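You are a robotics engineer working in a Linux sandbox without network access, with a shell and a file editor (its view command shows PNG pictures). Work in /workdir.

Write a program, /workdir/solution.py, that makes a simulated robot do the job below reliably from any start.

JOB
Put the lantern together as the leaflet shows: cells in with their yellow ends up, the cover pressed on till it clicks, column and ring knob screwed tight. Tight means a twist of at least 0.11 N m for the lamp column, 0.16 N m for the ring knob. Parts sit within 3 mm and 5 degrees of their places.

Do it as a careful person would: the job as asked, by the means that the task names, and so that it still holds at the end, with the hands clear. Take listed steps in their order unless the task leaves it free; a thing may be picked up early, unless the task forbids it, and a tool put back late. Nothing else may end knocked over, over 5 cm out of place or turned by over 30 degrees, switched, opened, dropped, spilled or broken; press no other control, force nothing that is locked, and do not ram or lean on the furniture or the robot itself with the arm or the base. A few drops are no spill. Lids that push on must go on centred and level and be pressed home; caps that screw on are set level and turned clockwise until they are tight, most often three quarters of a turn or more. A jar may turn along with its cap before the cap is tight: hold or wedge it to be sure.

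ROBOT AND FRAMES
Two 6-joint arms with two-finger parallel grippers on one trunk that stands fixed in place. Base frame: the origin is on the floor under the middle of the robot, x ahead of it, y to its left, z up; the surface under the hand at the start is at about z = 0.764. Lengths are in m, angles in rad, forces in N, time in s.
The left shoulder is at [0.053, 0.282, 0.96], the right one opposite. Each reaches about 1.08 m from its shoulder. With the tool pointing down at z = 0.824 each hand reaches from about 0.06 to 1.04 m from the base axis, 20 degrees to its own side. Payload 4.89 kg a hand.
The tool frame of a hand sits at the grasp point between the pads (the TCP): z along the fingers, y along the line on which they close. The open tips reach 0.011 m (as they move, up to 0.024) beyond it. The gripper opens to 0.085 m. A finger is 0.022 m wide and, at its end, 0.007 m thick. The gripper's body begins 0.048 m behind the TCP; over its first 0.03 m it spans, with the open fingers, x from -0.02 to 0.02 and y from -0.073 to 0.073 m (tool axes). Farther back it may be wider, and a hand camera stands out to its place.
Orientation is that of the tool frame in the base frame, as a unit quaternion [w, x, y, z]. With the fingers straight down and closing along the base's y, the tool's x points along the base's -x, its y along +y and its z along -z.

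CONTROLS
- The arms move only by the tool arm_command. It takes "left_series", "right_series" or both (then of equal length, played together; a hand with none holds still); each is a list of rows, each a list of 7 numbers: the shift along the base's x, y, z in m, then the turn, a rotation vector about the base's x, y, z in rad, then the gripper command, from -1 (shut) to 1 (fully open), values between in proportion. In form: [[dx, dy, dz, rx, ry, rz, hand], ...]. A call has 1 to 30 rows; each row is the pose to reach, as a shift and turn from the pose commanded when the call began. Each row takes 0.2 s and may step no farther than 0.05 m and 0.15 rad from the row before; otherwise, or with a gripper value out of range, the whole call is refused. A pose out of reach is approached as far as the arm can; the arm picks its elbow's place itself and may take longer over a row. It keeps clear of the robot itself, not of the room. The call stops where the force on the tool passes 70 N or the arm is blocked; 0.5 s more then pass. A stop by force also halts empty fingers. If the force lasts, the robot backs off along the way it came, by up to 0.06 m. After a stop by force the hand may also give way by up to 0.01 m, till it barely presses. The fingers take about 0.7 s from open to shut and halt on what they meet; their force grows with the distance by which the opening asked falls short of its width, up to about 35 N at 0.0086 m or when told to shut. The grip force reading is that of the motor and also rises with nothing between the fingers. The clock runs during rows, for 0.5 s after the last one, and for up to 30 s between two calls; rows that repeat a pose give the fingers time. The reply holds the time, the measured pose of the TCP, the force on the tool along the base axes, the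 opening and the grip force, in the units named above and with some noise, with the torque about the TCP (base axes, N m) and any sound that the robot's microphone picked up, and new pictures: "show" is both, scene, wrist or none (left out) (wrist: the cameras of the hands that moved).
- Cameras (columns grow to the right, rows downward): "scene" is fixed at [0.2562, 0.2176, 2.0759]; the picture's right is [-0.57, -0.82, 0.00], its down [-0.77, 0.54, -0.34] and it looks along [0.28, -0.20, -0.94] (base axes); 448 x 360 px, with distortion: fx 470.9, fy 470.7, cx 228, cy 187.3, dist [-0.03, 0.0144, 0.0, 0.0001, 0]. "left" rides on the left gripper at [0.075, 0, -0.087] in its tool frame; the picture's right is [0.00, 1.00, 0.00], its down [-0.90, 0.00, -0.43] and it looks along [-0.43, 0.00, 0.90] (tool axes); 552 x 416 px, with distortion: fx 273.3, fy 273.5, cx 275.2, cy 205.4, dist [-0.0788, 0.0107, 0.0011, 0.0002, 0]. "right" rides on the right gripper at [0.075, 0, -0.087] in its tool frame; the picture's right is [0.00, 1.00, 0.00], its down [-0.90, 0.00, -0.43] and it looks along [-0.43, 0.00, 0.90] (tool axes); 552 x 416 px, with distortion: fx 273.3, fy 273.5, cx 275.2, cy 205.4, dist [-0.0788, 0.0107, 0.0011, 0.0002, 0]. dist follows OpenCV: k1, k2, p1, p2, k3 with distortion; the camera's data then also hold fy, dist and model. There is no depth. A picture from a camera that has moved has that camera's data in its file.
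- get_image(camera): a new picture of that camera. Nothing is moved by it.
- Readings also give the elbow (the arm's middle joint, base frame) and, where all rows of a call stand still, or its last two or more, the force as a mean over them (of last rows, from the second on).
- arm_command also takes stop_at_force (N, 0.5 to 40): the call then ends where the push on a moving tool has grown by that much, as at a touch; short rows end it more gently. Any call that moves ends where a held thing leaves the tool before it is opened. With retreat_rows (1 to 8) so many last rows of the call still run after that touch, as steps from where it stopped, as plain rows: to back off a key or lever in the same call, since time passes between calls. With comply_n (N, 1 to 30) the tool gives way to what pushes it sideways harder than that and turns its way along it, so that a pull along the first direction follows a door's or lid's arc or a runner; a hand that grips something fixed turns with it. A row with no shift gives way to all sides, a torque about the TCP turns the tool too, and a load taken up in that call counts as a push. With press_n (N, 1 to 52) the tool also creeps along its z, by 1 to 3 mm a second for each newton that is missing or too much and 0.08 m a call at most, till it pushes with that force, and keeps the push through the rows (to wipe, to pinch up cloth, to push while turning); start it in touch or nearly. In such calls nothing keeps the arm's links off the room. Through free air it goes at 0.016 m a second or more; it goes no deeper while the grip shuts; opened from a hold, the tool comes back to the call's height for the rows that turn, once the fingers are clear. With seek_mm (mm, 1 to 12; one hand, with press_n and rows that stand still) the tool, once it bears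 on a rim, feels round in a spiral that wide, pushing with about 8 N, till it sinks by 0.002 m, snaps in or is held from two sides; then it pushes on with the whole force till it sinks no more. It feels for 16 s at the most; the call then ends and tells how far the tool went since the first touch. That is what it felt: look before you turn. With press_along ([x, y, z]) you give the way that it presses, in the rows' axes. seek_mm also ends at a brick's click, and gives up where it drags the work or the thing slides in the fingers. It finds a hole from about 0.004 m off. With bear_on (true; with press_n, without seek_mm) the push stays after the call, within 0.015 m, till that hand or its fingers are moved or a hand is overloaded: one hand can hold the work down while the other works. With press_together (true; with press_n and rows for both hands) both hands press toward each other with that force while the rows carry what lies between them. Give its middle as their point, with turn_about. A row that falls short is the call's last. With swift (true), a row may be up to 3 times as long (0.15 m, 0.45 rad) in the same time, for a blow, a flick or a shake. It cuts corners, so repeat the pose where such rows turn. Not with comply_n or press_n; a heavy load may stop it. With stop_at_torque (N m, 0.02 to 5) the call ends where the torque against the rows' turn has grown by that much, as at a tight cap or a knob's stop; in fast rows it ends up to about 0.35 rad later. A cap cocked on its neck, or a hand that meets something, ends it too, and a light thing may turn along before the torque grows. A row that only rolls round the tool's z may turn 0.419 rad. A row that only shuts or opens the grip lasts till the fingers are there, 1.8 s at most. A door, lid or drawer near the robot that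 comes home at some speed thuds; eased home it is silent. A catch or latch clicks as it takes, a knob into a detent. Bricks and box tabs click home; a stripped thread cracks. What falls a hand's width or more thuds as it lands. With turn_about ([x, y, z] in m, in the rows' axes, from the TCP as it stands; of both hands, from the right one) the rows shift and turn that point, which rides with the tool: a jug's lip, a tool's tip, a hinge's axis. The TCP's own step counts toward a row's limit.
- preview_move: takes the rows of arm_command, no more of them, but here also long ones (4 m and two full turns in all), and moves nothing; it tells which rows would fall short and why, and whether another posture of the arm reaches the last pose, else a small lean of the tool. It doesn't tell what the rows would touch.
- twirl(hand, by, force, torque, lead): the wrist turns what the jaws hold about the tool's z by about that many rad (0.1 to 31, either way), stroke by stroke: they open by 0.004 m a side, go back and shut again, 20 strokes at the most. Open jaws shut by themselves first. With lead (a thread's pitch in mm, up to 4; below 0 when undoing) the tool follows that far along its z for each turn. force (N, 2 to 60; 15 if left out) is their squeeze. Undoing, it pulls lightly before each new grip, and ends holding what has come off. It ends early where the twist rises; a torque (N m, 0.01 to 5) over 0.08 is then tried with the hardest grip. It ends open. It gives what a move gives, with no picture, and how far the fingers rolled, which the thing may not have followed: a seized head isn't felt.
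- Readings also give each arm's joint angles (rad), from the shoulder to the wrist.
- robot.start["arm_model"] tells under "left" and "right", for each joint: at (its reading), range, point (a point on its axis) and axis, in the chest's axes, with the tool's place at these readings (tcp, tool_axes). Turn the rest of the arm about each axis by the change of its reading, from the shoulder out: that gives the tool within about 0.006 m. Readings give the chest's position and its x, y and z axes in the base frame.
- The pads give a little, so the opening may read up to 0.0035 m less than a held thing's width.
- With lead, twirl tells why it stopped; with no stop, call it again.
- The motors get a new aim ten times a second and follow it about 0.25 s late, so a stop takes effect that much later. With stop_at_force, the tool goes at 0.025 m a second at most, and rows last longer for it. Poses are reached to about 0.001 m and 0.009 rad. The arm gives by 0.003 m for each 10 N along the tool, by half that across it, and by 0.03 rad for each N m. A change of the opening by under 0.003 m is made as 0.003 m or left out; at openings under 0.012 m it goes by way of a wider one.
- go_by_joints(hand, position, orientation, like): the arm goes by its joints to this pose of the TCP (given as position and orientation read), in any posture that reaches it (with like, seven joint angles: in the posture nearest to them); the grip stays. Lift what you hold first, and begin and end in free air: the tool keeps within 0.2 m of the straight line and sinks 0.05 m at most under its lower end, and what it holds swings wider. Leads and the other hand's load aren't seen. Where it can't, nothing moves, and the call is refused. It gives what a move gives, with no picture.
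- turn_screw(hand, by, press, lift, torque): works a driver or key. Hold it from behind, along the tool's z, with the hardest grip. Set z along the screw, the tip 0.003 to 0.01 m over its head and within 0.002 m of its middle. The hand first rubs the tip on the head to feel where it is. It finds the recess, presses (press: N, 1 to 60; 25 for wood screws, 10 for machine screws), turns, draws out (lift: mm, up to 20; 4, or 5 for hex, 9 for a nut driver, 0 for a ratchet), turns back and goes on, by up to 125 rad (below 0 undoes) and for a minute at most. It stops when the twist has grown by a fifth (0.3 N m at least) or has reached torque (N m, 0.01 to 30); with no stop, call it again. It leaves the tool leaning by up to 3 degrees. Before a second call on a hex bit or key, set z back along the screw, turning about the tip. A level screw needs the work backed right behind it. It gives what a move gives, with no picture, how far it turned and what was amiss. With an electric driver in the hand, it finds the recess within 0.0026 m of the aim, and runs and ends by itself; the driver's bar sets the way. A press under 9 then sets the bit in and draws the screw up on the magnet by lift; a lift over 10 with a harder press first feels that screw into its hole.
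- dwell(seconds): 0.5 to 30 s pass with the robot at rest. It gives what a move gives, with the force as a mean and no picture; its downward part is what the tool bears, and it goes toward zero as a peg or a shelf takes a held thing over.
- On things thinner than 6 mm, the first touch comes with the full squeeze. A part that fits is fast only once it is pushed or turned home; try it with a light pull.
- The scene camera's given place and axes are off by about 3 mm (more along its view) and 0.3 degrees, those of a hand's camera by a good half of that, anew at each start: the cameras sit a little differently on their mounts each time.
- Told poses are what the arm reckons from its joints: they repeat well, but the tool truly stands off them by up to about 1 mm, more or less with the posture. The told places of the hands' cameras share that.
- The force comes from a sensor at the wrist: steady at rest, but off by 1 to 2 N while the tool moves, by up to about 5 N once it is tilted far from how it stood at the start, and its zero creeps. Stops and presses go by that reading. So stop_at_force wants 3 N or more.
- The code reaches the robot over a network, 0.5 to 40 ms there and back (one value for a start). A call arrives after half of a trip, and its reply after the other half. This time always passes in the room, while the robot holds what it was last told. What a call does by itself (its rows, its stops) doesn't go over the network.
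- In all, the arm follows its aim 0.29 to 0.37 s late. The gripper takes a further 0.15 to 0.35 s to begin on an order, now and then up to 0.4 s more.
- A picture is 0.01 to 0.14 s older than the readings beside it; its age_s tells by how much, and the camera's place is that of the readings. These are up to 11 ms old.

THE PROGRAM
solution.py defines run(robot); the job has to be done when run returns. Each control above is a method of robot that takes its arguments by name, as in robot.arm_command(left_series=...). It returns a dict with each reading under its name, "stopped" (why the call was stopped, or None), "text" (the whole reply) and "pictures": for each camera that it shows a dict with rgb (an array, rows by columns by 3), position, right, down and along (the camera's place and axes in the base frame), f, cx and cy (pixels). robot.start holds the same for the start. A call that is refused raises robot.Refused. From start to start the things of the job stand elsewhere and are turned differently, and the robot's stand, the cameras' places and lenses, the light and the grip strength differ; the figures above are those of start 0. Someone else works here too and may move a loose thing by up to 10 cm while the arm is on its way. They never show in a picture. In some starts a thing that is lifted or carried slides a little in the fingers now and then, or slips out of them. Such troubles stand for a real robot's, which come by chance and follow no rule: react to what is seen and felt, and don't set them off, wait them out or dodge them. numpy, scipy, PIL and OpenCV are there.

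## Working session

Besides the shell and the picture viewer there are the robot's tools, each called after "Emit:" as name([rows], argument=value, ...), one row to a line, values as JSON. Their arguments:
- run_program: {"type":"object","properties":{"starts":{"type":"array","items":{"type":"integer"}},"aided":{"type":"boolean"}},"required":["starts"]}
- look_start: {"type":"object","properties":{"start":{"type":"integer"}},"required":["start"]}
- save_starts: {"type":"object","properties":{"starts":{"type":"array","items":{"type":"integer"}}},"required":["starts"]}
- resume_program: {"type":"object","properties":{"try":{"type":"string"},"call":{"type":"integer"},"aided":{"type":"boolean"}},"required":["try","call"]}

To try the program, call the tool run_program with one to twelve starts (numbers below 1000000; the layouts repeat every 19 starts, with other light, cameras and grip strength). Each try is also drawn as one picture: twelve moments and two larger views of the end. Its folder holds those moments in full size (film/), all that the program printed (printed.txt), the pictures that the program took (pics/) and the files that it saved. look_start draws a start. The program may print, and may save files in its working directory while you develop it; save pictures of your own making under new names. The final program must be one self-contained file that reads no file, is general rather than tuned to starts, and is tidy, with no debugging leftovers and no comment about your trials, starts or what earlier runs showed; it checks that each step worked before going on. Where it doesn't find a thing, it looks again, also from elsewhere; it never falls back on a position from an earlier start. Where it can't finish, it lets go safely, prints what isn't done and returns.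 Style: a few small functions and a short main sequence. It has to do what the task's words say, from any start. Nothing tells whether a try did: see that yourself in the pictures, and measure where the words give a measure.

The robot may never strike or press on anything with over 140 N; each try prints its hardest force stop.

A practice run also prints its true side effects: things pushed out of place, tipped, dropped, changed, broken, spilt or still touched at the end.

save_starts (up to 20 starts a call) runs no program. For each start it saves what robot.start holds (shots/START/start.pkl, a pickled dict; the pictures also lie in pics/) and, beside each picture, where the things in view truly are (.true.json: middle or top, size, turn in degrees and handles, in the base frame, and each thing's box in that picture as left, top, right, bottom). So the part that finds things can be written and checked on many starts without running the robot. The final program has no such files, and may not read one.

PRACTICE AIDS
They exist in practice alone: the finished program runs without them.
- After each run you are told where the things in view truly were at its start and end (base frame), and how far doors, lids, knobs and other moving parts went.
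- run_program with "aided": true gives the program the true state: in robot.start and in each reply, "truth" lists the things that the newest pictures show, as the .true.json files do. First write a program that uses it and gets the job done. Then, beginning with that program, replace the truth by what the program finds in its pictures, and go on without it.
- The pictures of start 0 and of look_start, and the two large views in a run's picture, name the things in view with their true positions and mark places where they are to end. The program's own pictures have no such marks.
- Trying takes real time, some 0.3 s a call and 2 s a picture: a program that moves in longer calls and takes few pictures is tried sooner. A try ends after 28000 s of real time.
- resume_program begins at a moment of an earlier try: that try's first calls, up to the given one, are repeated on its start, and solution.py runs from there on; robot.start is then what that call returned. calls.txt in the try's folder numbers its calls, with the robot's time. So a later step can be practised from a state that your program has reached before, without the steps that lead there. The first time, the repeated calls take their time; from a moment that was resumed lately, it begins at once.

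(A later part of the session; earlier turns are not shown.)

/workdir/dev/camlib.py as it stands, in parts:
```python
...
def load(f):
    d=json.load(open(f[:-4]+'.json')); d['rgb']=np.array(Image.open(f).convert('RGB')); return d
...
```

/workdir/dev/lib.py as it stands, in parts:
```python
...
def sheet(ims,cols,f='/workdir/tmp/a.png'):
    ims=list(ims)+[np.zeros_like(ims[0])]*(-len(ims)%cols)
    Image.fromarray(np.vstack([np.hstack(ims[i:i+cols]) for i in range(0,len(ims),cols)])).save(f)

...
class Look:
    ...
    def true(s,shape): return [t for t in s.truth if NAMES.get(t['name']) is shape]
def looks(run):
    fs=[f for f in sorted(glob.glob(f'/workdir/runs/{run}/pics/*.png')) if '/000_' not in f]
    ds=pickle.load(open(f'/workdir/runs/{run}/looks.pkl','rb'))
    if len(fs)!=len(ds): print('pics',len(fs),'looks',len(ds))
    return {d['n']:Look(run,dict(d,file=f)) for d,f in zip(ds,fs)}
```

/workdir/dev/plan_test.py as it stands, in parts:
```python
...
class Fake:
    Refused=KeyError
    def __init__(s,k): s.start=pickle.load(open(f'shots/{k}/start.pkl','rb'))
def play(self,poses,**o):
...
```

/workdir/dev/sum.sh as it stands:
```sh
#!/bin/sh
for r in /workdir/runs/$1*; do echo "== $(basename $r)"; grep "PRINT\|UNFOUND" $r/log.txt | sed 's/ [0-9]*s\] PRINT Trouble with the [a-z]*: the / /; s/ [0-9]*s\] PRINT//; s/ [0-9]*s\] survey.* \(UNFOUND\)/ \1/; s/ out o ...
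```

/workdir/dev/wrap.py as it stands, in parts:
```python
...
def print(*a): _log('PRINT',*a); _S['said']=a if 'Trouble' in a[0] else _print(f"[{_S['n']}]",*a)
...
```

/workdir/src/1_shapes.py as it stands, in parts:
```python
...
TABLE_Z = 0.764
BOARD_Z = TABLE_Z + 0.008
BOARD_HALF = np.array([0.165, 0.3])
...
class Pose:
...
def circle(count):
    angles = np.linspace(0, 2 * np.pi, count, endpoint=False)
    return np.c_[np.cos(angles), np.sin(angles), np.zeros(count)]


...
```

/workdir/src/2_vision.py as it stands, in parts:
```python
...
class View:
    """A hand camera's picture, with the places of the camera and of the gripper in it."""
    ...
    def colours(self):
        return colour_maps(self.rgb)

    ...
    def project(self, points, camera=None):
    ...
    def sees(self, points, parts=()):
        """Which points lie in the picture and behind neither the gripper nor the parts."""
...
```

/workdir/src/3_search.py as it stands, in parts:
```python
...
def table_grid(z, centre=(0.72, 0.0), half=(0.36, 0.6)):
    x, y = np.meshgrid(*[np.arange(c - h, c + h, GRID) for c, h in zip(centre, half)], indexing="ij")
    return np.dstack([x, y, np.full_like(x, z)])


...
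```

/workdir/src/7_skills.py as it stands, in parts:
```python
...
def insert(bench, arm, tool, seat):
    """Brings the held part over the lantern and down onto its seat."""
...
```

Emit:
run_program(starts=[43,44,45,46,47,48,50,51,52,53,54,55], aided=true)

```text
start 43: the program ran to its end; ended at 729 s after 423 calls; force stops 0; side effects: none; picture: runs/027_start43/film.png
truly, at the start (base frame, m): rechargeable cell middle [0.72, 0.368, 0.804], turned -77.0 degrees; rechargeable cell middle [0.558, 0.054, 0.804], turned 32.0 degrees; rechargeable cell middle [0.52, 0.02, 0.804], turned -162.0 degrees; reflector cone middle [0.521, -0.046, 0.781], turned -12.0 degrees; lantern globe middle [0.68, -0.134, 0.819], turned 76.0 degrees; lantern hood middle [0.498, -0.195, 0.785], turned -91.0 degrees; battery cover middle [0.739, 0.215, 0.802], turned 142.0 degrees; lamp column middle [0.713, -0.07, 0.829], turned -90.0 degrees; ring knob middle [0.795, 0.085, 0.786], turned 178.0 degrees; lantern base middle [0.633, 0.07, 0.796], turned -90.0 degrees; blue cloth middle [0.8, 0.545, 0.776], its own corners [[0.755, 0.593, 0.767], [0.751, 0.584, 0.773], [0.735, 0.574, 0.773], [0.753, 0.592, 0.785]], 29% lying open; lantern parts board middle [0.643, 0.07, 0.776], turned -90.0 degrees; teal cloth middle [0.935, 0.538, 0.785], its own corners [[0.965, 0.556, 0.767], [1.0, 0.476, 0.776], [0.894, 0.419, 0.769], [0.901, 0.637, 0.77]], 30% lying open
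truly, at the end (base frame, m): reflector cone middle [0.521, -0.046, 0.781], turned -12.0 degrees; lantern globe middle [0.68, -0.134, 0.819], turned 76.0 degrees; lantern hood middle [0.498, -0.195, 0.785], turned -91.0 degrees; battery cover middle [0.629, 0.06, 0.845], turned 130.0 degrees; lamp column middle [0.713, -0.07, 0.829], turned -90.0 degrees; ring knob middle [0.792, 0.085, 0.786], turned 178.0 degrees; right tool box catch middle [0.638, -0.577, 0.896], turned to 0.0 degrees (shut 0.0, open 100.0); yellow t-shirt middle [0.362, -0.7, 0.786], its own corners (two of the hem, then the upper outer ends) [[0.311, -0.723, 0.767], [0.366, -0.694, 0.766], [0.394, -0.762, 0.765], [0.318, -0.585, 0.765]], the middle of its top edge [0.407, -0.665, 0.766], 22% lying open; tool box lid middle [0.75, -0.687, 0.93], turned to -0.0 degrees (shut 0.0, open 105.0)
truly, parts that move: tool box lid turns from 0 (shut) to 105 (open) degrees: -0 at the start, -0 to -0 on the way, -0 at the end; left tool box catch turns from 0 (shut) to 100 (open) degrees: 0 at the start, 0 to 0 on the way, 0 at the end; right tool box catch turns from 0 (shut) to 100 (open) degrees: 0 at the start, 0 to 0 on the way, 0 at the end; spray bottle trigger turns from 0 (shut) to 20 (open) degrees: -0 at the start, -0 to -0 on the way, -0 at the end
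[423] Not on the lantern: cover, column, cone, globe, hood, knob.
calls 423 clock 729 real 591 cpu 149

start 44: the program ran to its end; ended at 679 s after 335 calls; force stops 0; side effects: none; picture: runs/027_start44/film.png
truly, at the start (base frame, m): rechargeable cell middle [0.801, 0.249, 0.804], turned -39.0 degrees; rechargeable cell middle [0.622, -0.004, 0.804], turned -54.0 degrees; rechargeable cell middle [0.58, 0.141, 0.804], turned 5.0 degrees; reflector cone middle [0.705, -0.133, 0.781], turned -51.0 degrees; lantern globe middle [0.855, -0.313, 0.819], turned -24.0 degrees; lantern hood middle [0.718, -0.29, 0.785], turned 103.0 degrees; battery cover middle [0.781, 0.144, 0.802], turned -97.0 degrees; lamp column middle [0.813, -0.17, 0.829], turned -90.0 degrees; ring knob middle [0.873, 0.144, 0.786], turned -157.0 degrees; lantern base middle [0.733, -0.03, 0.796], turned -90.0 degrees
truly, at the end (base frame, m): reflector cone middle [0.736, -0.029, 0.87], turned -68.0 degrees; lantern globe middle [0.736, -0.03, 0.897], turned -14.0 degrees; lantern hood middle [0.736, -0.03, 0.951], turned 106.0 degrees; battery cover middle [0.735, -0.03, 0.843], turned -119.0 degrees; lamp column middle [0.735, -0.03, 0.919], turned -92.0 degrees; ring knob middle [0.735, -0.03, 0.986], turned -97.0 degrees; right tool box catch middle [0.738, -0.677, 0.896], turned to 0.0 degrees (shut 0.0, open 100.0)
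truly, parts that move: right tool box catch turns from 0 (shut) to 100 (open) degrees: 0 at the start, 0 to 0 on the way, 0 at the end; left tool box catch turns from 0 (shut) to 100 (open) degrees: 0 at the start, 0 to 0 on the way, 0 at the end; spray bottle trigger turns from 0 (shut) to 20 (open) degrees: -0 at the start, -0 to -0 on the way, -0 at the end
[335] The lantern is together.
calls 335 clock 679 real 623 cpu 42

start 45: the program ran to its end; ended at 688 s after 354 calls; force stops 0; side effects: none; picture: runs/027_start45/film.png
truly, at the start (base frame, m): rechargeable cell middle [0.796, 0.364, 0.773], turned 0.0 degrees; rechargeable cell middle [0.681, 0.163, 0.804], turned 51.0 degrees; rechargeable cell middle [0.647, 0.201, 0.804], turned 20.0 degrees; reflector cone middle [0.691, -0.099, 0.781], turned -70.0 degrees; lantern globe middle [0.849, -0.198, 0.819], turned -56.0 degrees; lantern hood middle [0.701, -0.203, 0.785], turned -36.0 degrees; battery cover middle [0.894, 0.269, 0.802], turned -46.0 degrees; lamp column middle [0.863, -0.12, 0.829], turned -90.0 degrees; ring knob middle [0.851, 0.161, 0.786], turned 30.0 degrees; lantern base middle [0.783, 0.02, 0.796], turned -90.0 degrees; lantern parts board middle [0.793, 0.02, 0.776], turned -90.0 degrees
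truly, at the end (base frame, m): reflector cone middle [0.784, 0.021, 0.87], turned -86.0 degrees; lantern globe middle [0.784, 0.022, 0.897], turned -38.0 degrees; lantern hood middle [0.783, 0.022, 0.951], turned -27.0 degrees; battery cover middle [0.784, 0.021, 0.843], turned -72.0 degrees; lamp column middle [0.784, 0.021, 0.919], turned -120.0 degrees; ring knob middle [0.784, 0.021, 0.986], turned -135.0 degrees; yellow t-shirt middle [0.512, -0.75, 0.786], its own corners (two of the hem, then the upper outer ends) [[0.461, -0.773, 0.767], [0.516, -0.744, 0.766], [0.544, -0.812, 0.765], [0.468, -0.635, 0.765]], the middle of its top edge [0.557, -0.715, 0.766], 22% lying open
truly, parts that move: right tool box catch turns from 0 (shut) to 100 (open) degrees: 0 at the start, 0 to 0 on the way, 0 at the end; tool box lid turns from 0 (shut) to 105 (open) degrees: -0 at the start, -0 to -0 on the way, -0 at the end; left tool box catch turns from 0 (shut) to 100 (open) degrees: 0 at the start, 0 to 0 on the way, 0 at the end
[354] The lantern is together.
calls 354 clock 688 real 633 cpu 45

start 46: the program ran to its end; ended at 699 s after 331 calls; force stops 0; side effects: none; picture: runs/027_start46/film.png
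truly, at the start (base frame, m): rechargeable cell middle [0.605, 0.371, 0.773], turned 0.0 degrees; rechargeable cell middle [0.483, -0.02, 0.804], turned -155.0 degrees; rechargeable cell middle [0.527, 0.21, 0.804], turned -13.0 degrees; reflector cone middle [0.573, -0.075, 0.781], turned 139.0 degrees; lantern globe middle [0.796, -0.22, 0.819], turned -123.0 degrees; lantern hood middle [0.485, -0.232, 0.785], turned 33.0 degrees; battery cover middle [0.674, 0.135, 0.802], turned 81.0 degrees; lamp column middle [0.713, -0.12, 0.829], turned -90.0 degrees; ring knob middle [0.786, 0.234, 0.786], turned -151.0 degrees; blue cloth middle [0.8, 0.495, 0.776], its own corners [[0.755, 0.543, 0.767], [0.751, 0.534, 0.773], [0.735, 0.524, 0.773], [0.753, 0.542, 0.785]], 29% lying open; lantern base middle [0.633, 0.02, 0.796], turned -90.0 degrees; lantern parts board middle [0.643, 0.02, 0.776], turned -90.0 degrees; teal cloth middle [0.935, 0.488, 0.785], its own corners [[0.965, 0.506, 0.767], [1.0, 0.426, 0.776], [0.894, 0.369, 0.769], [0.901, 0.587, 0.77]], 30% lying open; white side panel middle [0.752, 0.757, 0.871], turned -77.0 degrees; rubber mallet middle [0.66, -0.45, 0.793], turned 6.0 degrees
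truly, at the end (base frame, m): reflector cone middle [0.635, 0.02, 0.87], turned 123.0 degrees; lantern globe middle [0.635, 0.02, 0.897], turned -97.0 degrees; lantern hood middle [0.635, 0.02, 0.951], turned 52.0 degrees; battery cover middle [0.635, 0.02, 0.843], turned 60.0 degrees; ring knob middle [0.635, 0.02, 0.986], turned 52.0 degrees; right tool box catch middle [0.638, -0.627, 0.896], turned to 0.0 degrees (shut 0.0, open 100.0); yellow t-shirt middle [0.362, -0.75, 0.786], its own corners (two of the hem, then the upper outer ends) [[0.311, -0.773, 0.767], [0.366, -0.744, 0.766], [0.394, -0.812, 0.765], [0.318, -0.635, 0.765]], the middle of its top edge [0.407, -0.715, 0.766], 22% lying open
truly, parts that move: right tool box catch turns from 0 (shut) to 100 (open) degrees: 0 at the start, 0 to 0 on the way, 0 at the end; spray bottle trigger turns from 0 (shut) to 20 (open) degrees: -0 at the start, -0 to -0 on the way, -0 at the end; tool box lid turns from 0 (shut) to 105 (open) degrees: -0 at the start, -0 to -0 on the way, -0 at the end; left tool box catch turns from 0 (shut) to 100 (open) degrees: 0 at the start, 0 to 0 on the way, 0 at the end
[331] The lantern is together.
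calls 331 clock 699 real 625 cpu 43

start 47: the program ran to its end; ended at 798 s after 395 calls; force stops 0; side effects: none; picture: runs/027_start47/film.png
truly, at the start (base frame, m): rechargeable cell middle [0.723, 0.369, 0.804], turned -45.0 degrees; rechargeable cell middle [0.763, 0.195, 0.804], turned 24.0 degrees; rechargeable cell middle [0.634, 0.229, 0.804], turned 143.0 degrees; reflector cone middle [0.665, -0.019, 0.781], turned -50.0 degrees; lantern globe middle [0.922, -0.179, 0.819], turned 69.0 degrees; lantern hood middle [0.774, -0.106, 0.785], turned -29.0 degrees; battery cover middle [0.829, 0.308, 0.802], turned 14.0 degrees; lamp column middle [0.863, -0.07, 0.829], turned -90.0 degrees; ring knob middle [0.91, -0.009, 0.786], turned 134.0 degrees; lantern base middle [0.783, 0.07, 0.796], turned -90.0 degrees; lantern parts board middle [0.793, 0.07, 0.776], turned -90.0 degrees
truly, at the end (base frame, m): reflector cone middle [0.784, 0.07, 0.87], turned -65.0 degrees; lantern globe middle [0.784, 0.07, 0.897], turned 94.0 degrees; lantern hood middle [0.785, 0.069, 0.951], turned -17.0 degrees; battery cover middle [0.784, 0.07, 0.843], turned -11.0 degrees; lamp column middle [0.784, 0.07, 0.919], turned -77.0 degrees; ring knob middle [0.784, 0.07, 0.986], turned 62.0 degrees; yellow t-shirt middle [0.512, -0.7, 0.786], its own corners (two of the hem, then the upper outer ends) [[0.461, -0.723, 0.767], [0.516, -0.694, 0.766], [0.544, -0.762, 0.765], [0.468, -0.585, 0.765]], the middle of its top edge [0.557, -0.665, 0.766], 22% lying open; right tool box catch middle [0.788, -0.577, 0.896], turned to 0.0 degrees (shut 0.0, open 100.0)
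truly, parts that move: spray bottle trigger turns from 0 (shut) to 20 (open) degrees: -0 at the start, -0 to -0 on the way, -0 at the end; left tool box catch turns from 0 (shut) to 100 (open) degrees: 0 at the start, 0 to 0 on the way, 0 at the end; tool box lid turns from 0 (shut) to 105 (open) degrees: -0 at the start, -0 to -0 on the way, -0 at the end; right tool box catch turns from 0 (shut) to 100 (open) degrees: 0 at the start, 0 to 0 on the way, 0 at the end
[395] The lantern is together.
calls 395 clock 798 real 695 cpu 54

start 48: the program ran to its end; ended at 677 s after 322 calls; force stops 0; side effects: none; picture: runs/027_start48/film.png
truly, at the start (base frame, m): rechargeable cell middle [0.776, 0.26, 0.804], turned -57.0 degrees; rechargeable cell middle [0.65, 0.066, 0.804], turned -141.0 degrees; rechargeable cell middle [0.676, 0.168, 0.804], turned -140.0 degrees; reflector cone middle [0.892, -0.298, 0.781], turned -82.0 degrees; lantern globe middle [0.614, -0.233, 0.817], turned -90.0 degrees; lantern hood middle [0.762, -0.157, 0.785], turned 1.0 degrees; battery cover middle [0.904, 0.069, 0.802], turned 174.0 degrees; lamp column middle [0.863, -0.17, 0.829], turned -90.0 degrees; ring knob middle [0.922, -0.055, 0.786], turned -54.0 degrees; lantern base middle [0.783, -0.03, 0.796], turned -90.0 degrees; lantern parts board middle [0.793, -0.03, 0.776], turned -90.0 degrees; rubber mallet middle [0.81, -0.5, 0.793], turned 6.0 degrees
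truly, at the end (base frame, m): reflector cone middle [0.785, -0.03, 0.87], turned -81.0 degrees; lantern globe middle [0.785, -0.03, 0.897], turned -90.0 degrees; lantern hood middle [0.785, -0.03, 0.951], turned 10.0 degrees; battery cover middle [0.785, -0.03, 0.843], turned 151.0 degrees; lamp column middle [0.785, -0.03, 0.919], turned -90.0 degrees; ring knob middle [0.785, -0.03, 0.986], turned 79.0 degrees
truly, parts that move: right tool box catch turns from 0 (shut) to 100 (open) degrees: 0 at the start, 0 to 0 on the way, 0 at the end
[322] The lantern is together.
calls 322 clock 677 real 619 cpu 51

start 50: the program ran to its end; ended at 725 s after 344 calls; force stops 0; side effects: none; picture: runs/027_start50/film.png
truly, at the start (base frame, m): rechargeable cell middle [0.558, 0.457, 0.773], turned -1.0 degrees; rechargeable cell middle [0.578, 0.284, 0.804], turned -64.0 degrees; rechargeable cell middle [0.488, 0.321, 0.773], turned -87.0 degrees; reflector cone middle [0.631, 0.012, 0.781], turned -23.0 degrees; lantern globe middle [0.753, -0.149, 0.819], turned 39.0 degrees; lantern hood middle [0.571, -0.158, 0.785], turned 177.0 degrees; battery cover middle [0.799, 0.365, 0.802], turned 66.0 degrees; lamp column middle [0.763, -0.02, 0.829], turned -90.0 degrees; ring knob middle [0.835, 0.215, 0.786], turned -85.0 degrees; lantern base middle [0.683, 0.12, 0.796], turned -90.0 degrees; lantern parts board middle [0.693, 0.12, 0.776], turned -90.0 degrees
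truly, at the end (base frame, m): lantern globe middle [0.685, 0.12, 0.897], turned 52.0 degrees; lantern hood middle [0.684, 0.121, 0.951], turned -174.0 degrees; battery cover middle [0.685, 0.12, 0.843], turned 46.0 degrees; ring knob middle [0.685, 0.12, 0.986], turned 62.0 degrees; right tool box catch middle [0.688, -0.527, 0.896], turned to 0.0 degrees (shut 0.0, open 100.0); yellow t-shirt middle [0.412, -0.65, 0.786], its own corners (two of the hem, then the upper outer ends) [[0.361, -0.673, 0.767], [0.416, -0.644, 0.766], [0.444, -0.712, 0.765], [0.368, -0.535, 0.765]], the middle of its top edge [0.457, -0.615, 0.766], 22% lying open
truly, parts that move: right tool box catch turns from 0 (shut) to 100 (open) degrees: 0 at the start, 0 to 0 on the way, 0 at the end; tool box lid turns from 0 (shut) to 105 (open) degrees: -0 at the start, -0 to -0 on the way, -0 at the end; left tool box catch turns from 0 (shut) to 100 (open) degrees: 0 at the start, 0 to 0 on the way, 0 at the end
[344] The lantern is together.
calls 344 clock 724 real 624 cpu 45

start 51: the program ran to its end; ended at 731 s after 366 calls; force stops 0; side effects: none; picture: runs/027_start51/film.png
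truly, at the start (base frame, m): rechargeable cell middle [0.646, 0.217, 0.804], turned 169.0 degrees; rechargeable cell middle [0.641, 0.022, 0.804], turned -26.0 degrees; rechargeable cell middle [0.686, 0.101, 0.804], turned 38.0 degrees; reflector cone middle [0.635, -0.257, 0.781], turned -2.0 degrees; lantern globe middle [0.973, -0.307, 0.817], turned 90.0 degrees; lantern hood middle [0.707, -0.36, 0.785], turned 69.0 degrees; battery cover middle [0.897, 0.122, 0.802], turned 45.0 degrees; lamp column middle [0.863, -0.22, 0.829], turned -90.0 degrees; ring knob middle [0.781, -0.258, 0.786], turned -169.0 degrees; lantern base middle [0.783, -0.08, 0.796], turned -90.0 degrees; lantern parts board middle [0.793, -0.08, 0.776], turned -90.0 degrees
truly, at the end (base frame, m): reflector cone middle [0.783, -0.079, 0.87], turned -18.0 degrees; lantern globe middle [0.784, -0.079, 0.897], turned 104.0 degrees; lantern hood middle [0.784, -0.079, 0.951], turned 91.0 degrees; battery cover middle [0.783, -0.079, 0.843], turned 26.0 degrees; ring knob middle [0.783, -0.079, 0.986], turned 79.0 degrees
truly, parts that move: right tool box catch turns from 0 (shut) to 100 (open) degrees: 0 at the start, 0 to 0 on the way, 0 at the end
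[366] The lantern is together.
calls 366 clock 731 real 681 cpu 42

start 52: the program ran to its end; ended at 688 s after 348 calls; force stops 0; side effects: none; picture: runs/027_start52/film.png
truly, at the start (base frame, m): rechargeable cell middle [0.666, 0.41, 0.773], turned 1.0 degrees; rechargeable cell middle [0.666, 0.135, 0.804], turned -30.0 degrees; rechargeable cell middle [0.759, 0.151, 0.804], turned 68.0 degrees; reflector cone middle [0.632, -0.06, 0.781], turned -32.0 degrees; lantern globe middle [0.756, -0.08, 0.819], turned 76.0 degrees; lantern hood middle [0.738, -0.239, 0.784], turned -122.0 degrees; battery cover middle [0.797, 0.313, 0.802], turned 150.0 degrees; lamp column middle [0.863, -0.07, 0.829], turned -90.0 degrees; ring knob middle [0.928, -0.113, 0.786], turned 58.0 degrees; lantern base middle [0.783, 0.07, 0.796], turned -90.0 degrees
truly, at the end (base frame, m): reflector cone middle [0.784, 0.071, 0.87], turned -49.0 degrees; lantern globe middle [0.784, 0.07, 0.897], turned 96.0 degrees; lantern hood middle [0.784, 0.07, 0.951], turned -98.0 degrees; battery cover middle [0.784, 0.07, 0.843], turned 135.0 degrees; lamp column middle [0.784, 0.07, 0.919], turned -73.0 degrees; ring knob middle [0.784, 0.07, 0.986], turned 54.0 degrees; yellow t-shirt middle [0.512, -0.7, 0.786], its own corners (two of the hem, then the upper outer ends) [[0.461, -0.723, 0.767], [0.516, -0.694, 0.766], [0.544, -0.762, 0.765], [0.468, -0.585, 0.765]], the middle of its top edge [0.557, -0.665, 0.766], 22% lying open; right tool box catch middle [0.788, -0.577, 0.896], turned to 0.0 degrees (shut 0.0, open 100.0)
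truly, parts that move: right tool box catch turns from 0 (shut) to 100 (open) degrees: 0 at the start, 0 to 0 on the way, 0 at the end; tool box lid turns from 0 (shut) to 105 (open) degrees: -0 at the start, -0 to -0 on the way, -0 at the end
[348] The lantern is together.
calls 348 clock 688 real 628 cpu 45

start 53: the program ran to its end; ended at 698 s after 350 calls; force stops 0; side effects: none; picture: runs/027_start53/film.png
truly, at the start (base frame, m): rechargeable cell middle [0.663, 0.252, 0.804], turned 47.0 degrees; rechargeable cell middle [0.669, 0.126, 0.804], turned 111.0 degrees; rechargeable cell middle [0.492, 0.019, 0.773], turned 89.0 degrees; reflector cone middle [0.57, -0.136, 0.781], turned -101.0 degrees; lantern globe middle [0.574, -0.042, 0.819], turned 93.0 degrees; lantern hood middle [0.733, -0.246, 0.785], turned 110.0 degrees; battery cover middle [0.781, 0.182, 0.802], turned 144.0 degrees; lamp column middle [0.763, -0.12, 0.829], turned -90.0 degrees; ring knob middle [0.818, 0.063, 0.786], turned -69.0 degrees; lantern base middle [0.683, 0.02, 0.796], turned -90.0 degrees; blue cloth middle [0.85, 0.495, 0.776], its own corners [[0.805, 0.543, 0.767], [0.801, 0.534, 0.773], [0.785, 0.524, 0.773], [0.803, 0.542, 0.785]], 29% lying open; lantern parts board middle [0.693, 0.02, 0.776], turned -90.0 degrees; teal cloth middle [0.985, 0.488, 0.785], its own corners [[1.015, 0.506, 0.767], [1.05, 0.426, 0.776], [0.944, 0.369, 0.769], [0.951, 0.587, 0.77]], 30% lying open
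truly, at the end (base frame, m): reflector cone middle [0.683, 0.02, 0.87], turned -132.0 degrees; lantern globe middle [0.683, 0.02, 0.897], turned 95.0 degrees; lantern hood middle [0.682, 0.02, 0.951], turned 139.0 degrees; battery cover middle [0.683, 0.02, 0.843], turned 129.0 degrees; ring knob middle [0.683, 0.02, 0.986], turned 96.0 degrees; yellow t-shirt middle [0.412, -0.75, 0.786], its own corners (two of the hem, then the upper outer ends) [[0.361, -0.773, 0.767], [0.416, -0.744, 0.766], [0.444, -0.812, 0.765], [0.368, -0.635, 0.765]], the middle of its top edge [0.457, -0.715, 0.766], 22% lying open
truly, parts that move: right tool box catch turns from 0 (shut) to 100 (open) degrees: 0 at the start, 0 to 0 on the way, 0 at the end; tool box lid turns from 0 (shut) to 105 (open) degrees: -0 at the start, -0 to -0 on the way, -0 at the end; left tool box catch turns from 0 (shut) to 100 (open) degrees: 0 at the start, 0 to 0 on the way, 0 at the end
[350] The lantern is together.
calls 350 clock 698 real 636 cpu 46

start 54: the program ran to its end; ended at 681 s after 333 calls; force stops 0; side effects: none; picture: runs/027_start54/film.png
truly, at the start (base frame, m): rechargeable cell middle [0.578, 0.179, 0.804], turned 178.0 degrees; rechargeable cell middle [0.589, 0.073, 0.804], turned 40.0 degrees; rechargeable cell middle [0.486, -0.023, 0.773], turned -90.0 degrees; reflector cone middle [0.662, -0.25, 0.781], turned -13.0 degrees; lantern globe middle [0.576, -0.259, 0.819], turned -57.0 degrees; lantern hood middle [0.591, -0.374, 0.785], turned -74.0 degrees; battery cover middle [0.796, 0.091, 0.802], turned 95.0 degrees; lamp column middle [0.763, -0.22, 0.829], turned -90.0 degrees; ring knob middle [0.68, 0.036, 0.786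], turned -114.0 degrees; lantern base middle [0.683, -0.08, 0.796], turned -90.0 degrees; lantern parts board middle [0.693, -0.08, 0.776], turned -90.0 degrees
truly, at the end (base frame, m): reflector cone middle [0.682, -0.082, 0.87], turned 121.0 degrees; lantern globe middle [0.682, -0.082, 0.897], turned -44.0 degrees; lantern hood middle [0.681, -0.082, 0.951], turned -50.0 degrees; battery cover middle [0.682, -0.082, 0.843], turned 71.0 degrees; lamp column middle [0.682, -0.082, 0.919], turned -78.0 degrees; ring knob middle [0.682, -0.082, 0.986], turned 35.0 degrees; clear screwdriver middle [0.633, 0.703, 0.77], turned -87.0 degrees
truly, parts that move: right tool box catch turns from 0 (shut) to 100 (open) degrees: 0 at the start, 0 to 0 on the way, 0 at the end; spray bottle trigger turns from 0 (shut) to 20 (open) degrees: -0 at the start, -0 to -0 on the way, -0 at the end
[333] The lantern is together.
calls 333 clock 681 real 597 cpu 43

start 55: the program ran to its end; ended at 442 s after 290 calls; force stops 0; side effects: none; picture: runs/027_start55/film.png
truly, at the start (base frame, m): rechargeable cell middle [0.572, 0.299, 0.804], turned 131.0 degrees; rechargeable cell middle [0.574, 0.049, 0.804], turned -90.0 degrees; rechargeable cell middle [0.582, 0.216, 0.804], turned -117.0 degrees; reflector cone middle [0.648, -0.116, 0.781], turned -16.0 degrees; lantern globe middle [0.739, -0.179, 0.819], turned 82.0 degrees; lantern hood middle [0.609, -0.269, 0.785], turned -22.0 degrees; battery cover middle [0.786, 0.263, 0.802], turned -157.0 degrees; lamp column middle [0.763, -0.12, 0.829], turned -90.0 degrees; ring knob middle [0.817, -0.052, 0.786], turned 11.0 degrees; lantern base middle [0.683, 0.02, 0.796],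 turned -90.0 degrees; lantern parts board middle [0.693, 0.02, 0.776], turned -90.0 degrees; blue cloth middle [0.85, 0.495, 0.776], its own corners [[0.805, 0.543, 0.767], [0.801, 0.534, 0.773], [0.785, 0.524, 0.773], [0.803, 0.542, 0.785]], 29% lying open; rubber mallet middle [0.71, -0.45, 0.793], turned 6.0 degrees; white side panel middle [0.802, 0.757, 0.871], turned -77.0 degrees
truly, at the end (base frame, m): rechargeable cell middle [0.572, 0.299, 0.804], turned 131.0 degrees; rechargeable cell middle [0.574, 0.049, 0.804], turned -90.0 degrees; rechargeable cell middle [0.582, 0.216, 0.804], turned -117.0 degrees; reflector cone middle [0.648, -0.116, 0.781], turned -16.0 degrees; lantern globe middle [0.739, -0.179, 0.819], turned 82.0 degrees; lantern hood middle [0.609, -0.269, 0.785], turned -22.0 degrees; battery cover middle [0.786, 0.263, 0.802], turned -157.0 degrees; lamp column middle [0.763, -0.12, 0.829], turned -90.0 degrees; ring knob middle [0.817, -0.052, 0.786], turned 11.0 degrees; right tool box catch middle [0.688, -0.627, 0.896], turned to 0.0 degrees (shut 0.0, open 100.0); yellow t-shirt middle [0.412, -0.75, 0.786], its own corners (two of the hem, then the upper outer ends) [[0.361, -0.773, 0.767], [0.416, -0.744, 0.766], [0.444, -0.812, 0.765], [0.368, -0.635, 0.765]], the middle of its top edge [0.457, -0.715, 0.766], 22% lying open
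truly, parts that move: right tool box catch turns from 0 (shut) to 100 (open) degrees: 0 at the start, 0 to 0 on the way, 0 at the end; left tool box catch turns from 0 (shut) to 100 (open) degrees: 0 at the start, 0 to 0 on the way, 0 at the end; tool box lid turns from 0 (shut) to 105 (open) degrees: -0 at the start, -0 to -0 on the way, -0 at the end; spray bottle trigger turns from 0 (shut) to 20 (open) degrees: -0 at the start, -0 to -0 on the way, -0 at the end
[290] Not on the lantern: cell, cell, cell, cover, column, cone, globe, hood, knob.
calls 290 clock 442 real 240 cpu 13
```

```bash
cd /workdir && dev/sum.sh 027 900 | grep -v "^$"; grep -h "caught" runs/027*/log.txt
```

```text
== 027_start43
[88 cell slipped. [149 cover slipped. [201 cover did not click. [240 board with the base is not to be seen. [276 board with the base is not to be seen. [310 cover did not click. [349 board with the base is not to be seen. [383 cover did not click. [422 board with the base is not to be seen. [423 Not on the lantern: cover, column, cone, globe, hood, knob. 
== 027_start44
[335 The lantern is together. 
== 027_start45
[354 The lantern is together. 
== 027_start46
[331 The lantern is together. 
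== 027_start47
[160 right hand fell short of its aim. [217 cone is no longer where it was. [395 The lantern is together. 
== 027_start48
[322 The lantern is together. 
== 027_start50
[344 The lantern is together. 
== 027_start51
[366 The lantern is together. 
== 027_start52
[348 The lantern is together. 
== 027_start53
[350 The lantern is together. 
== 027_start54
[333 The lantern is together. 
== 027_start55
[36 board with the base is not to be seen. [72 board with the base is not to be seen. [108 board with the base is not to be seen. [145 board with the base is not to be seen. [181 board with the base is not to be seen. [217 board with the base is not to be seen. [253 board with the base is not to be seen. [289 board with the base is not to be seen. [290 Not on the lantern: cell, cell, cell, cover, column, cone, globe, hood, knob. 
```

```bash
cd /workdir && cat > tmp/b.py <<'EOF'
import sys; sys.path.insert(0,'/workdir/dev')
from lib import *
L=list(looks('027_start55').values())
ims=[]
for l in (L[0],L[2],L[4],L[6]):
    v=l.view; ims+= [v.lens['rgb'][::-1,::-1], np.dstack([v.colours['wood']*255,v.colours['foreign']*255,v.colours['red']*255]).astype(np.uint8)[::-1,::-1]]
sheet([cv2.resize(np.ascontiguousarray(i),None,fx=.7,fy=.7,interpolation=cv2.INTER_AREA) for i in ims],4)
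EOF
python tmp/b.py
```

```text
(no output)
```

View /workdir/tmp/a.png

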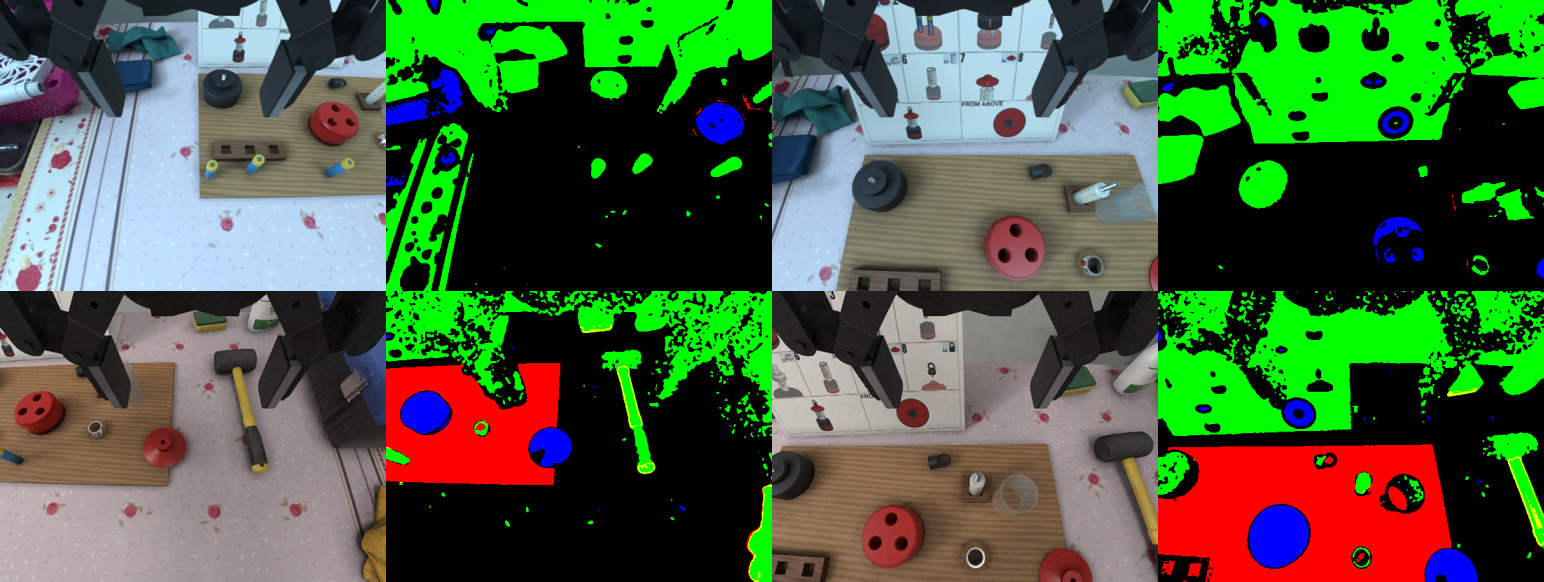

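Emit:
save_starts(starts=[55,100,101,102,103,104,105,106,107,108,109,110,111,112,113,114,115,116,117,118])

```text
shots/55: start.pkl, pics/000_scene.true.json, pics/000_right.true.json, pics/000_left.true.json
shots/100: start.pkl, pics/000_scene.true.json, pics/000_right.true.json, pics/000_left.true.json
shots/101: start.pkl, pics/000_scene.true.json, pics/000_right.true.json, pics/000_left.true.json
shots/102: start.pkl, pics/000_scene.true.json, pics/000_right.true.json, pics/000_left.true.json
shots/103: start.pkl, pics/000_scene.true.json, pics/000_right.true.json, pics/000_left.true.json
shots/104: start.pkl, pics/000_scene.true.json, pics/000_right.true.json, pics/000_left.true.json
shots/105: start.pkl, pics/000_scene.true.json, pics/000_right.true.json, pics/000_left.true.json
shots/106: start.pkl, pics/000_scene.true.json, pics/000_right.true.json, pics/000_left.true.json
shots/107: start.pkl, pics/000_scene.true.json, pics/000_right.true.json, pics/000_left.true.json
shots/108: start.pkl, pics/000_scene.true.json, pics/000_right.true.json, pics/000_left.true.json
shots/109: start.pkl, pics/000_scene.true.json, pics/000_right.true.json, pics/000_left.true.json
shots/110: start.pkl, pics/000_scene.true.json, pics/000_right.true.json, pics/000_left.true.json
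shots/111: start.pkl, pics/000_scene.true.json, pics/000_right.true.json, pics/000_left.true.json
shots/112: start.pkl, pics/000_scene.true.json, pics/000_right.true.json, pics/000_left.true.json
shots/113: start.pkl, pics/000_scene.true.json, pics/000_right.true.json, pics/000_left.true.json
shots/114: start.pkl, pics/000_scene.true.json, pics/000_right.true.json, pics/000_left.true.json
shots/115: start.pkl, pics/000_scene.true.json, pics/000_right.true.json, pics/000_left.true.json
shots/116: start.pkl, pics/000_scene.true.json, pics/000_right.true.json, pics/000_left.true.json
shots/117: start.pkl, pics/000_scene.true.json, pics/000_right.true.json, pics/000_left.true.json
shots/118: start.pkl, pics/000_scene.true.json, pics/000_right.true.json, pics/000_left.true.json
```

```bash
cd /workdir && ls shots | tr '\n' ' '; ls shots/0 shots/0/pics; df -h . | tail -1; du -sh runs
```

```text
0 1 10 100 101 102 103 104 105 106 107 108 109 11 110 111 112 113 114 115 116 117 118 12 13 14 15 16 17 18 2 3 4 5 55 6 7 8 9 shots/0:
pics
start.pkl

shots/0/pics:
000_left.json
000_left.png
000_left.true.json
000_right.json
000_right.png
000_right.true.json
000_scene.json
000_scene.png
000_scene.true.json
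/dev/vda        252G  3.9G   78G   5% /
2.4G	runs
```

```bash
cd /workdir && cat > tmp/b.py <<'EOF'
import sys; sys.path.insert(0,'/workdir/dev')
from lib import *
ims=[]
for k in [55]+list(range(100,119)):
    st=pickle.load(open(f'shots/{k}/start.pkl','rb'))
    for s in('left','right'):
        im=cv2.resize(np.ascontiguousarray(st['pictures'][s]['rgb'][::-1,::-1]),(190,143),interpolation=cv2.INTER_AREA)
        cv2.putText(im,f'{k}{s[0]}',(60,14),0,.45,(255,255,0),1); ims.append(im)
sheet(ims,8)
EOF
python tmp/b.py
```

```text
(no output)
```

View /workdir/tmp/a.png

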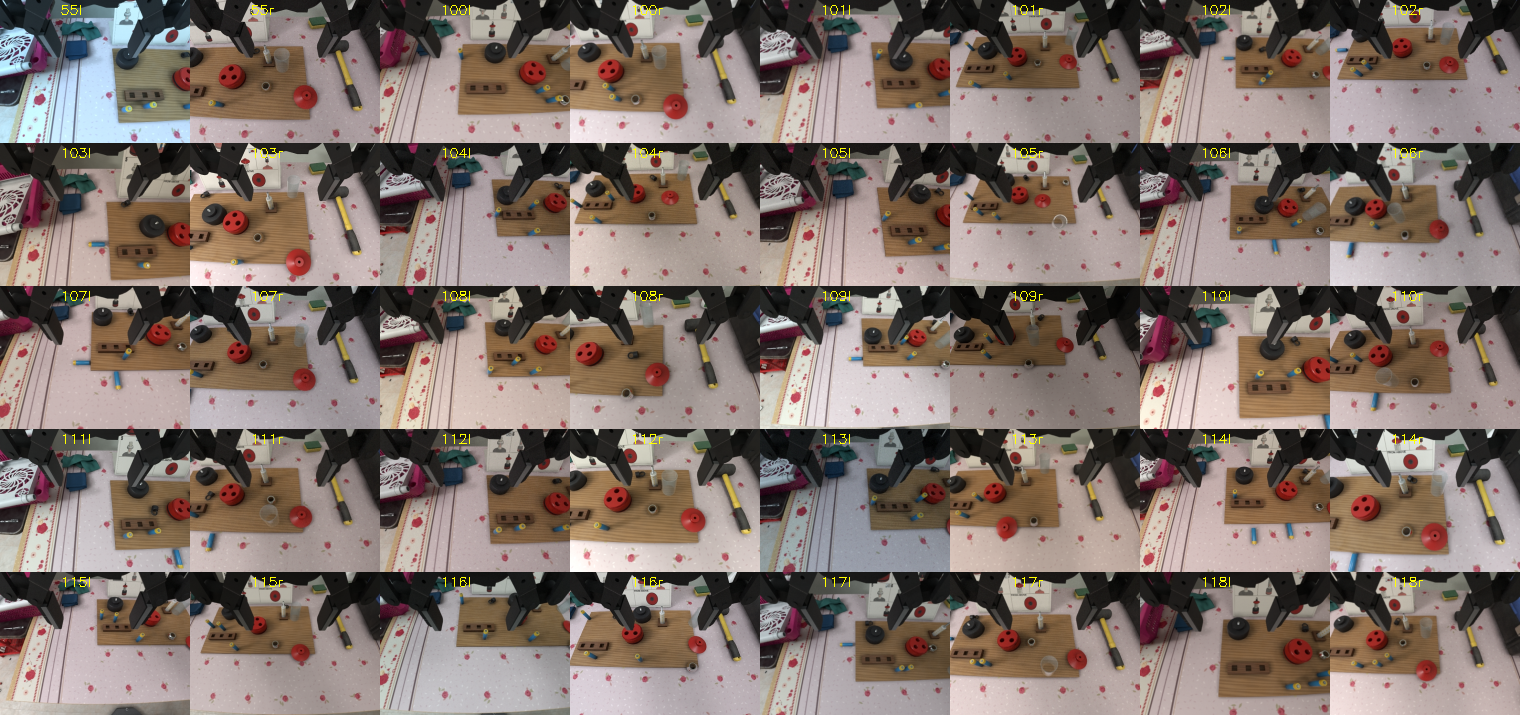

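Emit:
save_starts(starts=[119,120,121,122,123,124,125,126,127,128,129,130,131,132,133,134,135,136,137,138])

```text
shots/119: start.pkl, pics/000_scene.true.json, pics/000_right.true.json, pics/000_left.true.json
shots/120: start.pkl, pics/000_scene.true.json, pics/000_right.true.json, pics/000_left.true.json
shots/121: start.pkl, pics/000_scene.true.json, pics/000_right.true.json, pics/000_left.true.json
shots/122: start.pkl, pics/000_scene.true.json, pics/000_right.true.json, pics/000_left.true.json
shots/123: start.pkl, pics/000_scene.true.json, pics/000_right.true.json, pics/000_left.true.json
shots/124: start.pkl, pics/000_scene.true.json, pics/000_right.true.json, pics/000_left.true.json
shots/125: start.pkl, pics/000_scene.true.json, pics/000_right.true.json, pics/000_left.true.json
shots/126: start.pkl, pics/000_scene.true.json, pics/000_right.true.json, pics/000_left.true.json
shots/127: start.pkl, pics/000_scene.true.json, pics/000_right.true.json, pics/000_left.true.json
shots/128: start.pkl, pics/000_scene.true.json, pics/000_right.true.json, pics/000_left.true.json
shots/129: start.pkl, pics/000_scene.true.json, pics/000_right.true.json, pics/000_left.true.json
shots/130: start.pkl, pics/000_scene.true.json, pics/000_right.true.json, pics/000_left.true.json
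shots/131: start.pkl, pics/000_scene.true.json, pics/000_right.true.json, pics/000_left.true.json
shots/132: start.pkl, pics/000_scene.true.json, pics/000_right.true.json, pics/000_left.true.json
shots/133: start.pkl, pics/000_scene.true.json, pics/000_right.true.json, pics/000_left.true.json
shots/134: start.pkl, pics/000_scene.true.json, pics/000_right.true.json, pics/000_left.true.json
shots/135: start.pkl, pics/000_scene.true.json, pics/000_right.true.json, pics/000_left.true.json
shots/136: start.pkl, pics/000_scene.true.json, pics/000_right.true.json, pics/000_left.true.json
shots/137: start.pkl, pics/000_scene.true.json, pics/000_right.true.json, pics/000_left.true.json
shots/138: start.pkl, pics/000_scene.true.json, pics/000_right.true.json, pics/000_left.true.json
```

Emit:
save_starts(starts=[139,140,141,142,143,144,145,146,147,148,149,150,151,152,153,154,155,156,157,158])

```text
shots/139: start.pkl, pics/000_scene.true.json, pics/000_right.true.json, pics/000_left.true.json
shots/140: start.pkl, pics/000_scene.true.json, pics/000_right.true.json, pics/000_left.true.json
shots/141: start.pkl, pics/000_scene.true.json, pics/000_right.true.json, pics/000_left.true.json
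shots/142: start.pkl, pics/000_scene.true.json, pics/000_right.true.json, pics/000_left.true.json
shots/143: start.pkl, pics/000_scene.true.json, pics/000_right.true.json, pics/000_left.true.json
shots/144: start.pkl, pics/000_scene.true.json, pics/000_right.true.json, pics/000_left.true.json
shots/145: start.pkl, pics/000_scene.true.json, pics/000_right.true.json, pics/000_left.true.json
shots/146: start.pkl, pics/000_scene.true.json, pics/000_right.true.json, pics/000_left.true.json
shots/147: start.pkl, pics/000_scene.true.json, pics/000_right.true.json, pics/000_left.true.json
shots/148: start.pkl, pics/000_scene.true.json, pics/000_right.true.json, pics/000_left.true.json
shots/149: start.pkl, pics/000_scene.true.json, pics/000_right.true.json, pics/000_left.true.json
shots/150: start.pkl, pics/000_scene.true.json, pics/000_right.true.json, pics/000_left.true.json
shots/151: start.pkl, pics/000_scene.true.json, pics/000_right.true.json, pics/000_left.true.json
shots/152: start.pkl, pics/000_scene.true.json, pics/000_right.true.json, pics/000_left.true.json
shots/153: start.pkl, pics/000_scene.true.json, pics/000_right.true.json, pics/000_left.true.json
shots/154: start.pkl, pics/000_scene.true.json, pics/000_right.true.json, pics/000_left.true.json
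shots/155: start.pkl, pics/000_scene.true.json, pics/000_right.true.json, pics/000_left.true.json
shots/156: start.pkl, pics/000_scene.true.json, pics/000_right.true.json, pics/000_left.true.json
shots/157: start.pkl, pics/000_scene.true.json, pics/000_right.true.json, pics/000_left.true.json
shots/158: start.pkl, pics/000_scene.true.json, pics/000_right.true.json, pics/000_left.true.json
```

Emit:
save_starts(starts=[159,160,161,162,163,164,165,166,167,168,169,170,171,172,173,174,175,176,177,178])

```text
shots/159: start.pkl, pics/000_scene.true.json, pics/000_right.true.json, pics/000_left.true.json
shots/160: start.pkl, pics/000_scene.true.json, pics/000_right.true.json, pics/000_left.true.json
shots/161: start.pkl, pics/000_scene.true.json, pics/000_right.true.json, pics/000_left.true.json
shots/162: start.pkl, pics/000_scene.true.json, pics/000_right.true.json, pics/000_left.true.json
shots/163: start.pkl, pics/000_scene.true.json, pics/000_right.true.json, pics/000_left.true.json
shots/164: start.pkl, pics/000_scene.true.json, pics/000_right.true.json, pics/000_left.true.json
shots/165: start.pkl, pics/000_scene.true.json, pics/000_right.true.json, pics/000_left.true.json
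shots/166: start.pkl, pics/000_scene.true.json, pics/000_right.true.json, pics/000_left.true.json
shots/167: start.pkl, pics/000_scene.true.json, pics/000_right.true.json, pics/000_left.true.json
shots/168: start.pkl, pics/000_scene.true.json, pics/000_right.true.json, pics/000_left.true.json
shots/169: start.pkl, pics/000_scene.true.json, pics/000_right.true.json, pics/000_left.true.json
shots/170: start.pkl, pics/000_scene.true.json, pics/000_right.true.json, pics/000_left.true.json
shots/171: start.pkl, pics/000_scene.true.json, pics/000_right.true.json, pics/000_left.true.json
shots/172: start.pkl, pics/000_scene.true.json, pics/000_right.true.json, pics/000_left.true.json
shots/173: start.pkl, pics/000_scene.true.json, pics/000_right.true.json, pics/000_left.true.json
shots/174: start.pkl, pics/000_scene.true.json, pics/000_right.true.json, pics/000_left.true.json
shots/175: start.pkl, pics/000_scene.true.json, pics/000_right.true.json, pics/000_left.true.json
shots/176: start.pkl, pics/000_scene.true.json, pics/000_right.true.json, pics/000_left.true.json
shots/177: start.pkl, pics/000_scene.true.json, pics/000_right.true.json, pics/000_left.true.json
shots/178: start.pkl, pics/000_scene.true.json, pics/000_right.true.json, pics/000_left.true.json
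```

Emit:
save_starts(starts=[179,180,181,182,183,184,185,186,187,188,189,190,191,192,193,194,195,196,197,198])

```text
shots/179: start.pkl, pics/000_scene.true.json, pics/000_right.true.json, pics/000_left.true.json
shots/180: start.pkl, pics/000_scene.true.json, pics/000_right.true.json, pics/000_left.true.json
shots/181: start.pkl, pics/000_scene.true.json, pics/000_right.true.json, pics/000_left.true.json
shots/182: start.pkl, pics/000_scene.true.json, pics/000_right.true.json, pics/000_left.true.json
shots/183: start.pkl, pics/000_scene.true.json, pics/000_right.true.json, pics/000_left.true.json
shots/184: start.pkl, pics/000_scene.true.json, pics/000_right.true.json, pics/000_left.true.json
shots/185: start.pkl, pics/000_scene.true.json, pics/000_right.true.json, pics/000_left.true.json
shots/186: start.pkl, pics/000_scene.true.json, pics/000_right.true.json, pics/000_left.true.json
shots/187: start.pkl, pics/000_scene.true.json, pics/000_right.true.json, pics/000_left.true.json
shots/188: start.pkl, pics/000_scene.true.json, pics/000_right.true.json, pics/000_left.true.json
shots/189: start.pkl, pics/000_scene.true.json, pics/000_right.true.json, pics/000_left.true.json
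shots/190: start.pkl, pics/000_scene.true.json, pics/000_right.true.json, pics/000_left.true.json
shots/191: start.pkl, pics/000_scene.true.json, pics/000_right.true.json, pics/000_left.true.json
shots/192: start.pkl, pics/000_scene.true.json, pics/000_right.true.json, pics/000_left.true.json
shots/193: start.pkl, pics/000_scene.true.json, pics/000_right.true.json, pics/000_left.true.json
shots/194: start.pkl, pics/000_scene.true.json, pics/000_right.true.json, pics/000_left.true.json
shots/195: start.pkl, pics/000_scene.true.json, pics/000_right.true.json, pics/000_left.true.json
shots/196: start.pkl, pics/000_scene.true.json, pics/000_right.true.json, pics/000_left.true.json
shots/197: start.pkl, pics/000_scene.true.json, pics/000_right.true.json, pics/000_left.true.json
shots/198: start.pkl, pics/000_scene.true.json, pics/000_right.true.json, pics/000_left.true.json
```

```bash
cd /workdir && cat > dev/casts.py <<'EOF'
import sys; sys.path.insert(0,'/workdir/dev')
from lib import *
def start_view(st,s):
    w,*xyz=st[s+'_orientation']
    return View(st['pictures'][s],Pose(np.array(st[s+'_position']),Rotation.from_quat([*xyz,w]).as_matrix()),st[s+'_finger_gap'])
def truth(k):
    T={}
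    for f in glob.glob(f'/workdir/shots/{k}/pics/*.true.json'):
        t=json.load(open(f)); t=t if isinstance(t,list) else t['things']
        for x in t: T[x['name'],tuple(x['centre'])]=x
    return list(T.values())
def samp(v,P):
    P=P.reshape(-1,3); P=P[v.sees(P)]; u,w=np.round(v.project(P)).astype(int).T
    return np.median(np.asarray(v.lens['rgb'],float)[w,u],axis=0) if len(P)>3 else np.full(3,np.nan)
def ch(c): return np.log(c[0]/c[1]),np.log(c[2]/c[1]),c[1]
if __name__=='__main__':
    rows=[]
    for k in sorted(map(int,os.listdir('/workdir/shots'))):
        st=pickle.load(open(f'/workdir/shots/{k}/start.pkl','rb')); T=truth(k)
        b=np.array([x for x in T if 'base' in x['name']][0]['centre'])
        for s in('left','right'):
            v=start_view(st,s); rgb=np.asarray(v.lens['rgb'],float)
            wood=samp(v,table_grid(BOARD_Z,b[:2]+[.01,0],BOARD_HALF-.01))
            cloth=samp(v,table_grid(TABLE_Z,(b[0]-.22,b[1]),(.05,.4)))
            red=samp(v,b+[0,0,.024]+circle(24)*.039)
            fing=np.median(rgb[385:,200:350].reshape(-1,3),axis=0)
            top=np.median(rgb[:250].reshape(-1,3),axis=0)
            g=rgb[...,1]; hp=(g-cv2.GaussianBlur(g,(0,0),1.5))[:120]
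            rows.append([k,s=='right',*ch(cloth),*ch(wood),*ch(red),*ch(fing),*ch(top),np.median(np.abs(hp))*1.48,(rgb.max(axis=2)>253).mean()])
    A=np.array(rows); np.save('/workdir/tmp/casts.npy',A)
    np.set_printoptions(precision=2,suppress=True,linewidth=200)
    for i,n in enumerate('cloth wood red finger top'.split()):
        c=A[:,2+3*i:5+3*i]; print(n,'r',np.nanpercentile(c[:,0],[0,5,50,95,100]),'b',np.nanpercentile(c[:,1],[0,5,50,95,100]),'g',np.nanpercentile(c[:,2],[0,5,50,95,100]))
        d=c-A[:,2:5]; print('   -cloth r',np.nanpercentile(d[:,0],[0,5,50,95,100]),'b',np.nanpercentile(d[:,1],[0,5,50,95,100]),'g ratio',np.nanpercentile(c[:,2]/A[:,4],[0,5,50,95,100]))
    print('noise',np.percentile(A[:,-2],[0,5,50,95,100]),'sat',np.percentile(A[:,-1],[50,90,95,99,100]))
    for name,key in(('blue',-(A[:,3]-A[:,2])),('warm',A[:,3]-A[:,2]),('dark',A[:,4]),('bright',-A[:,4]),('noisy',-A[:,-2]/A[:,4]),('green',A[:,2]+A[:,3]),('magenta',-A[:,2]-A[:,3])):
        print(name,' '.join('%d%s(%.2f,%.2f,%.0f)'%(r[0],'lr'[int(r[1])],*r[2:5]) for r in A[np.argsort(key)[:7]]))
EOF
python dev/casts.py
```

```text
Traceback (most recent call last):
  File "/workdir/dev/casts.py", line 20, in <module>
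    b=np.array([x for x in T if 'base' in x['name']][0]['centre'])
               ~~~~~~~~~~~~~~~~~~~~~~~~~~~~~~~~~~~~~^^^
IndexError: list index out of range
```

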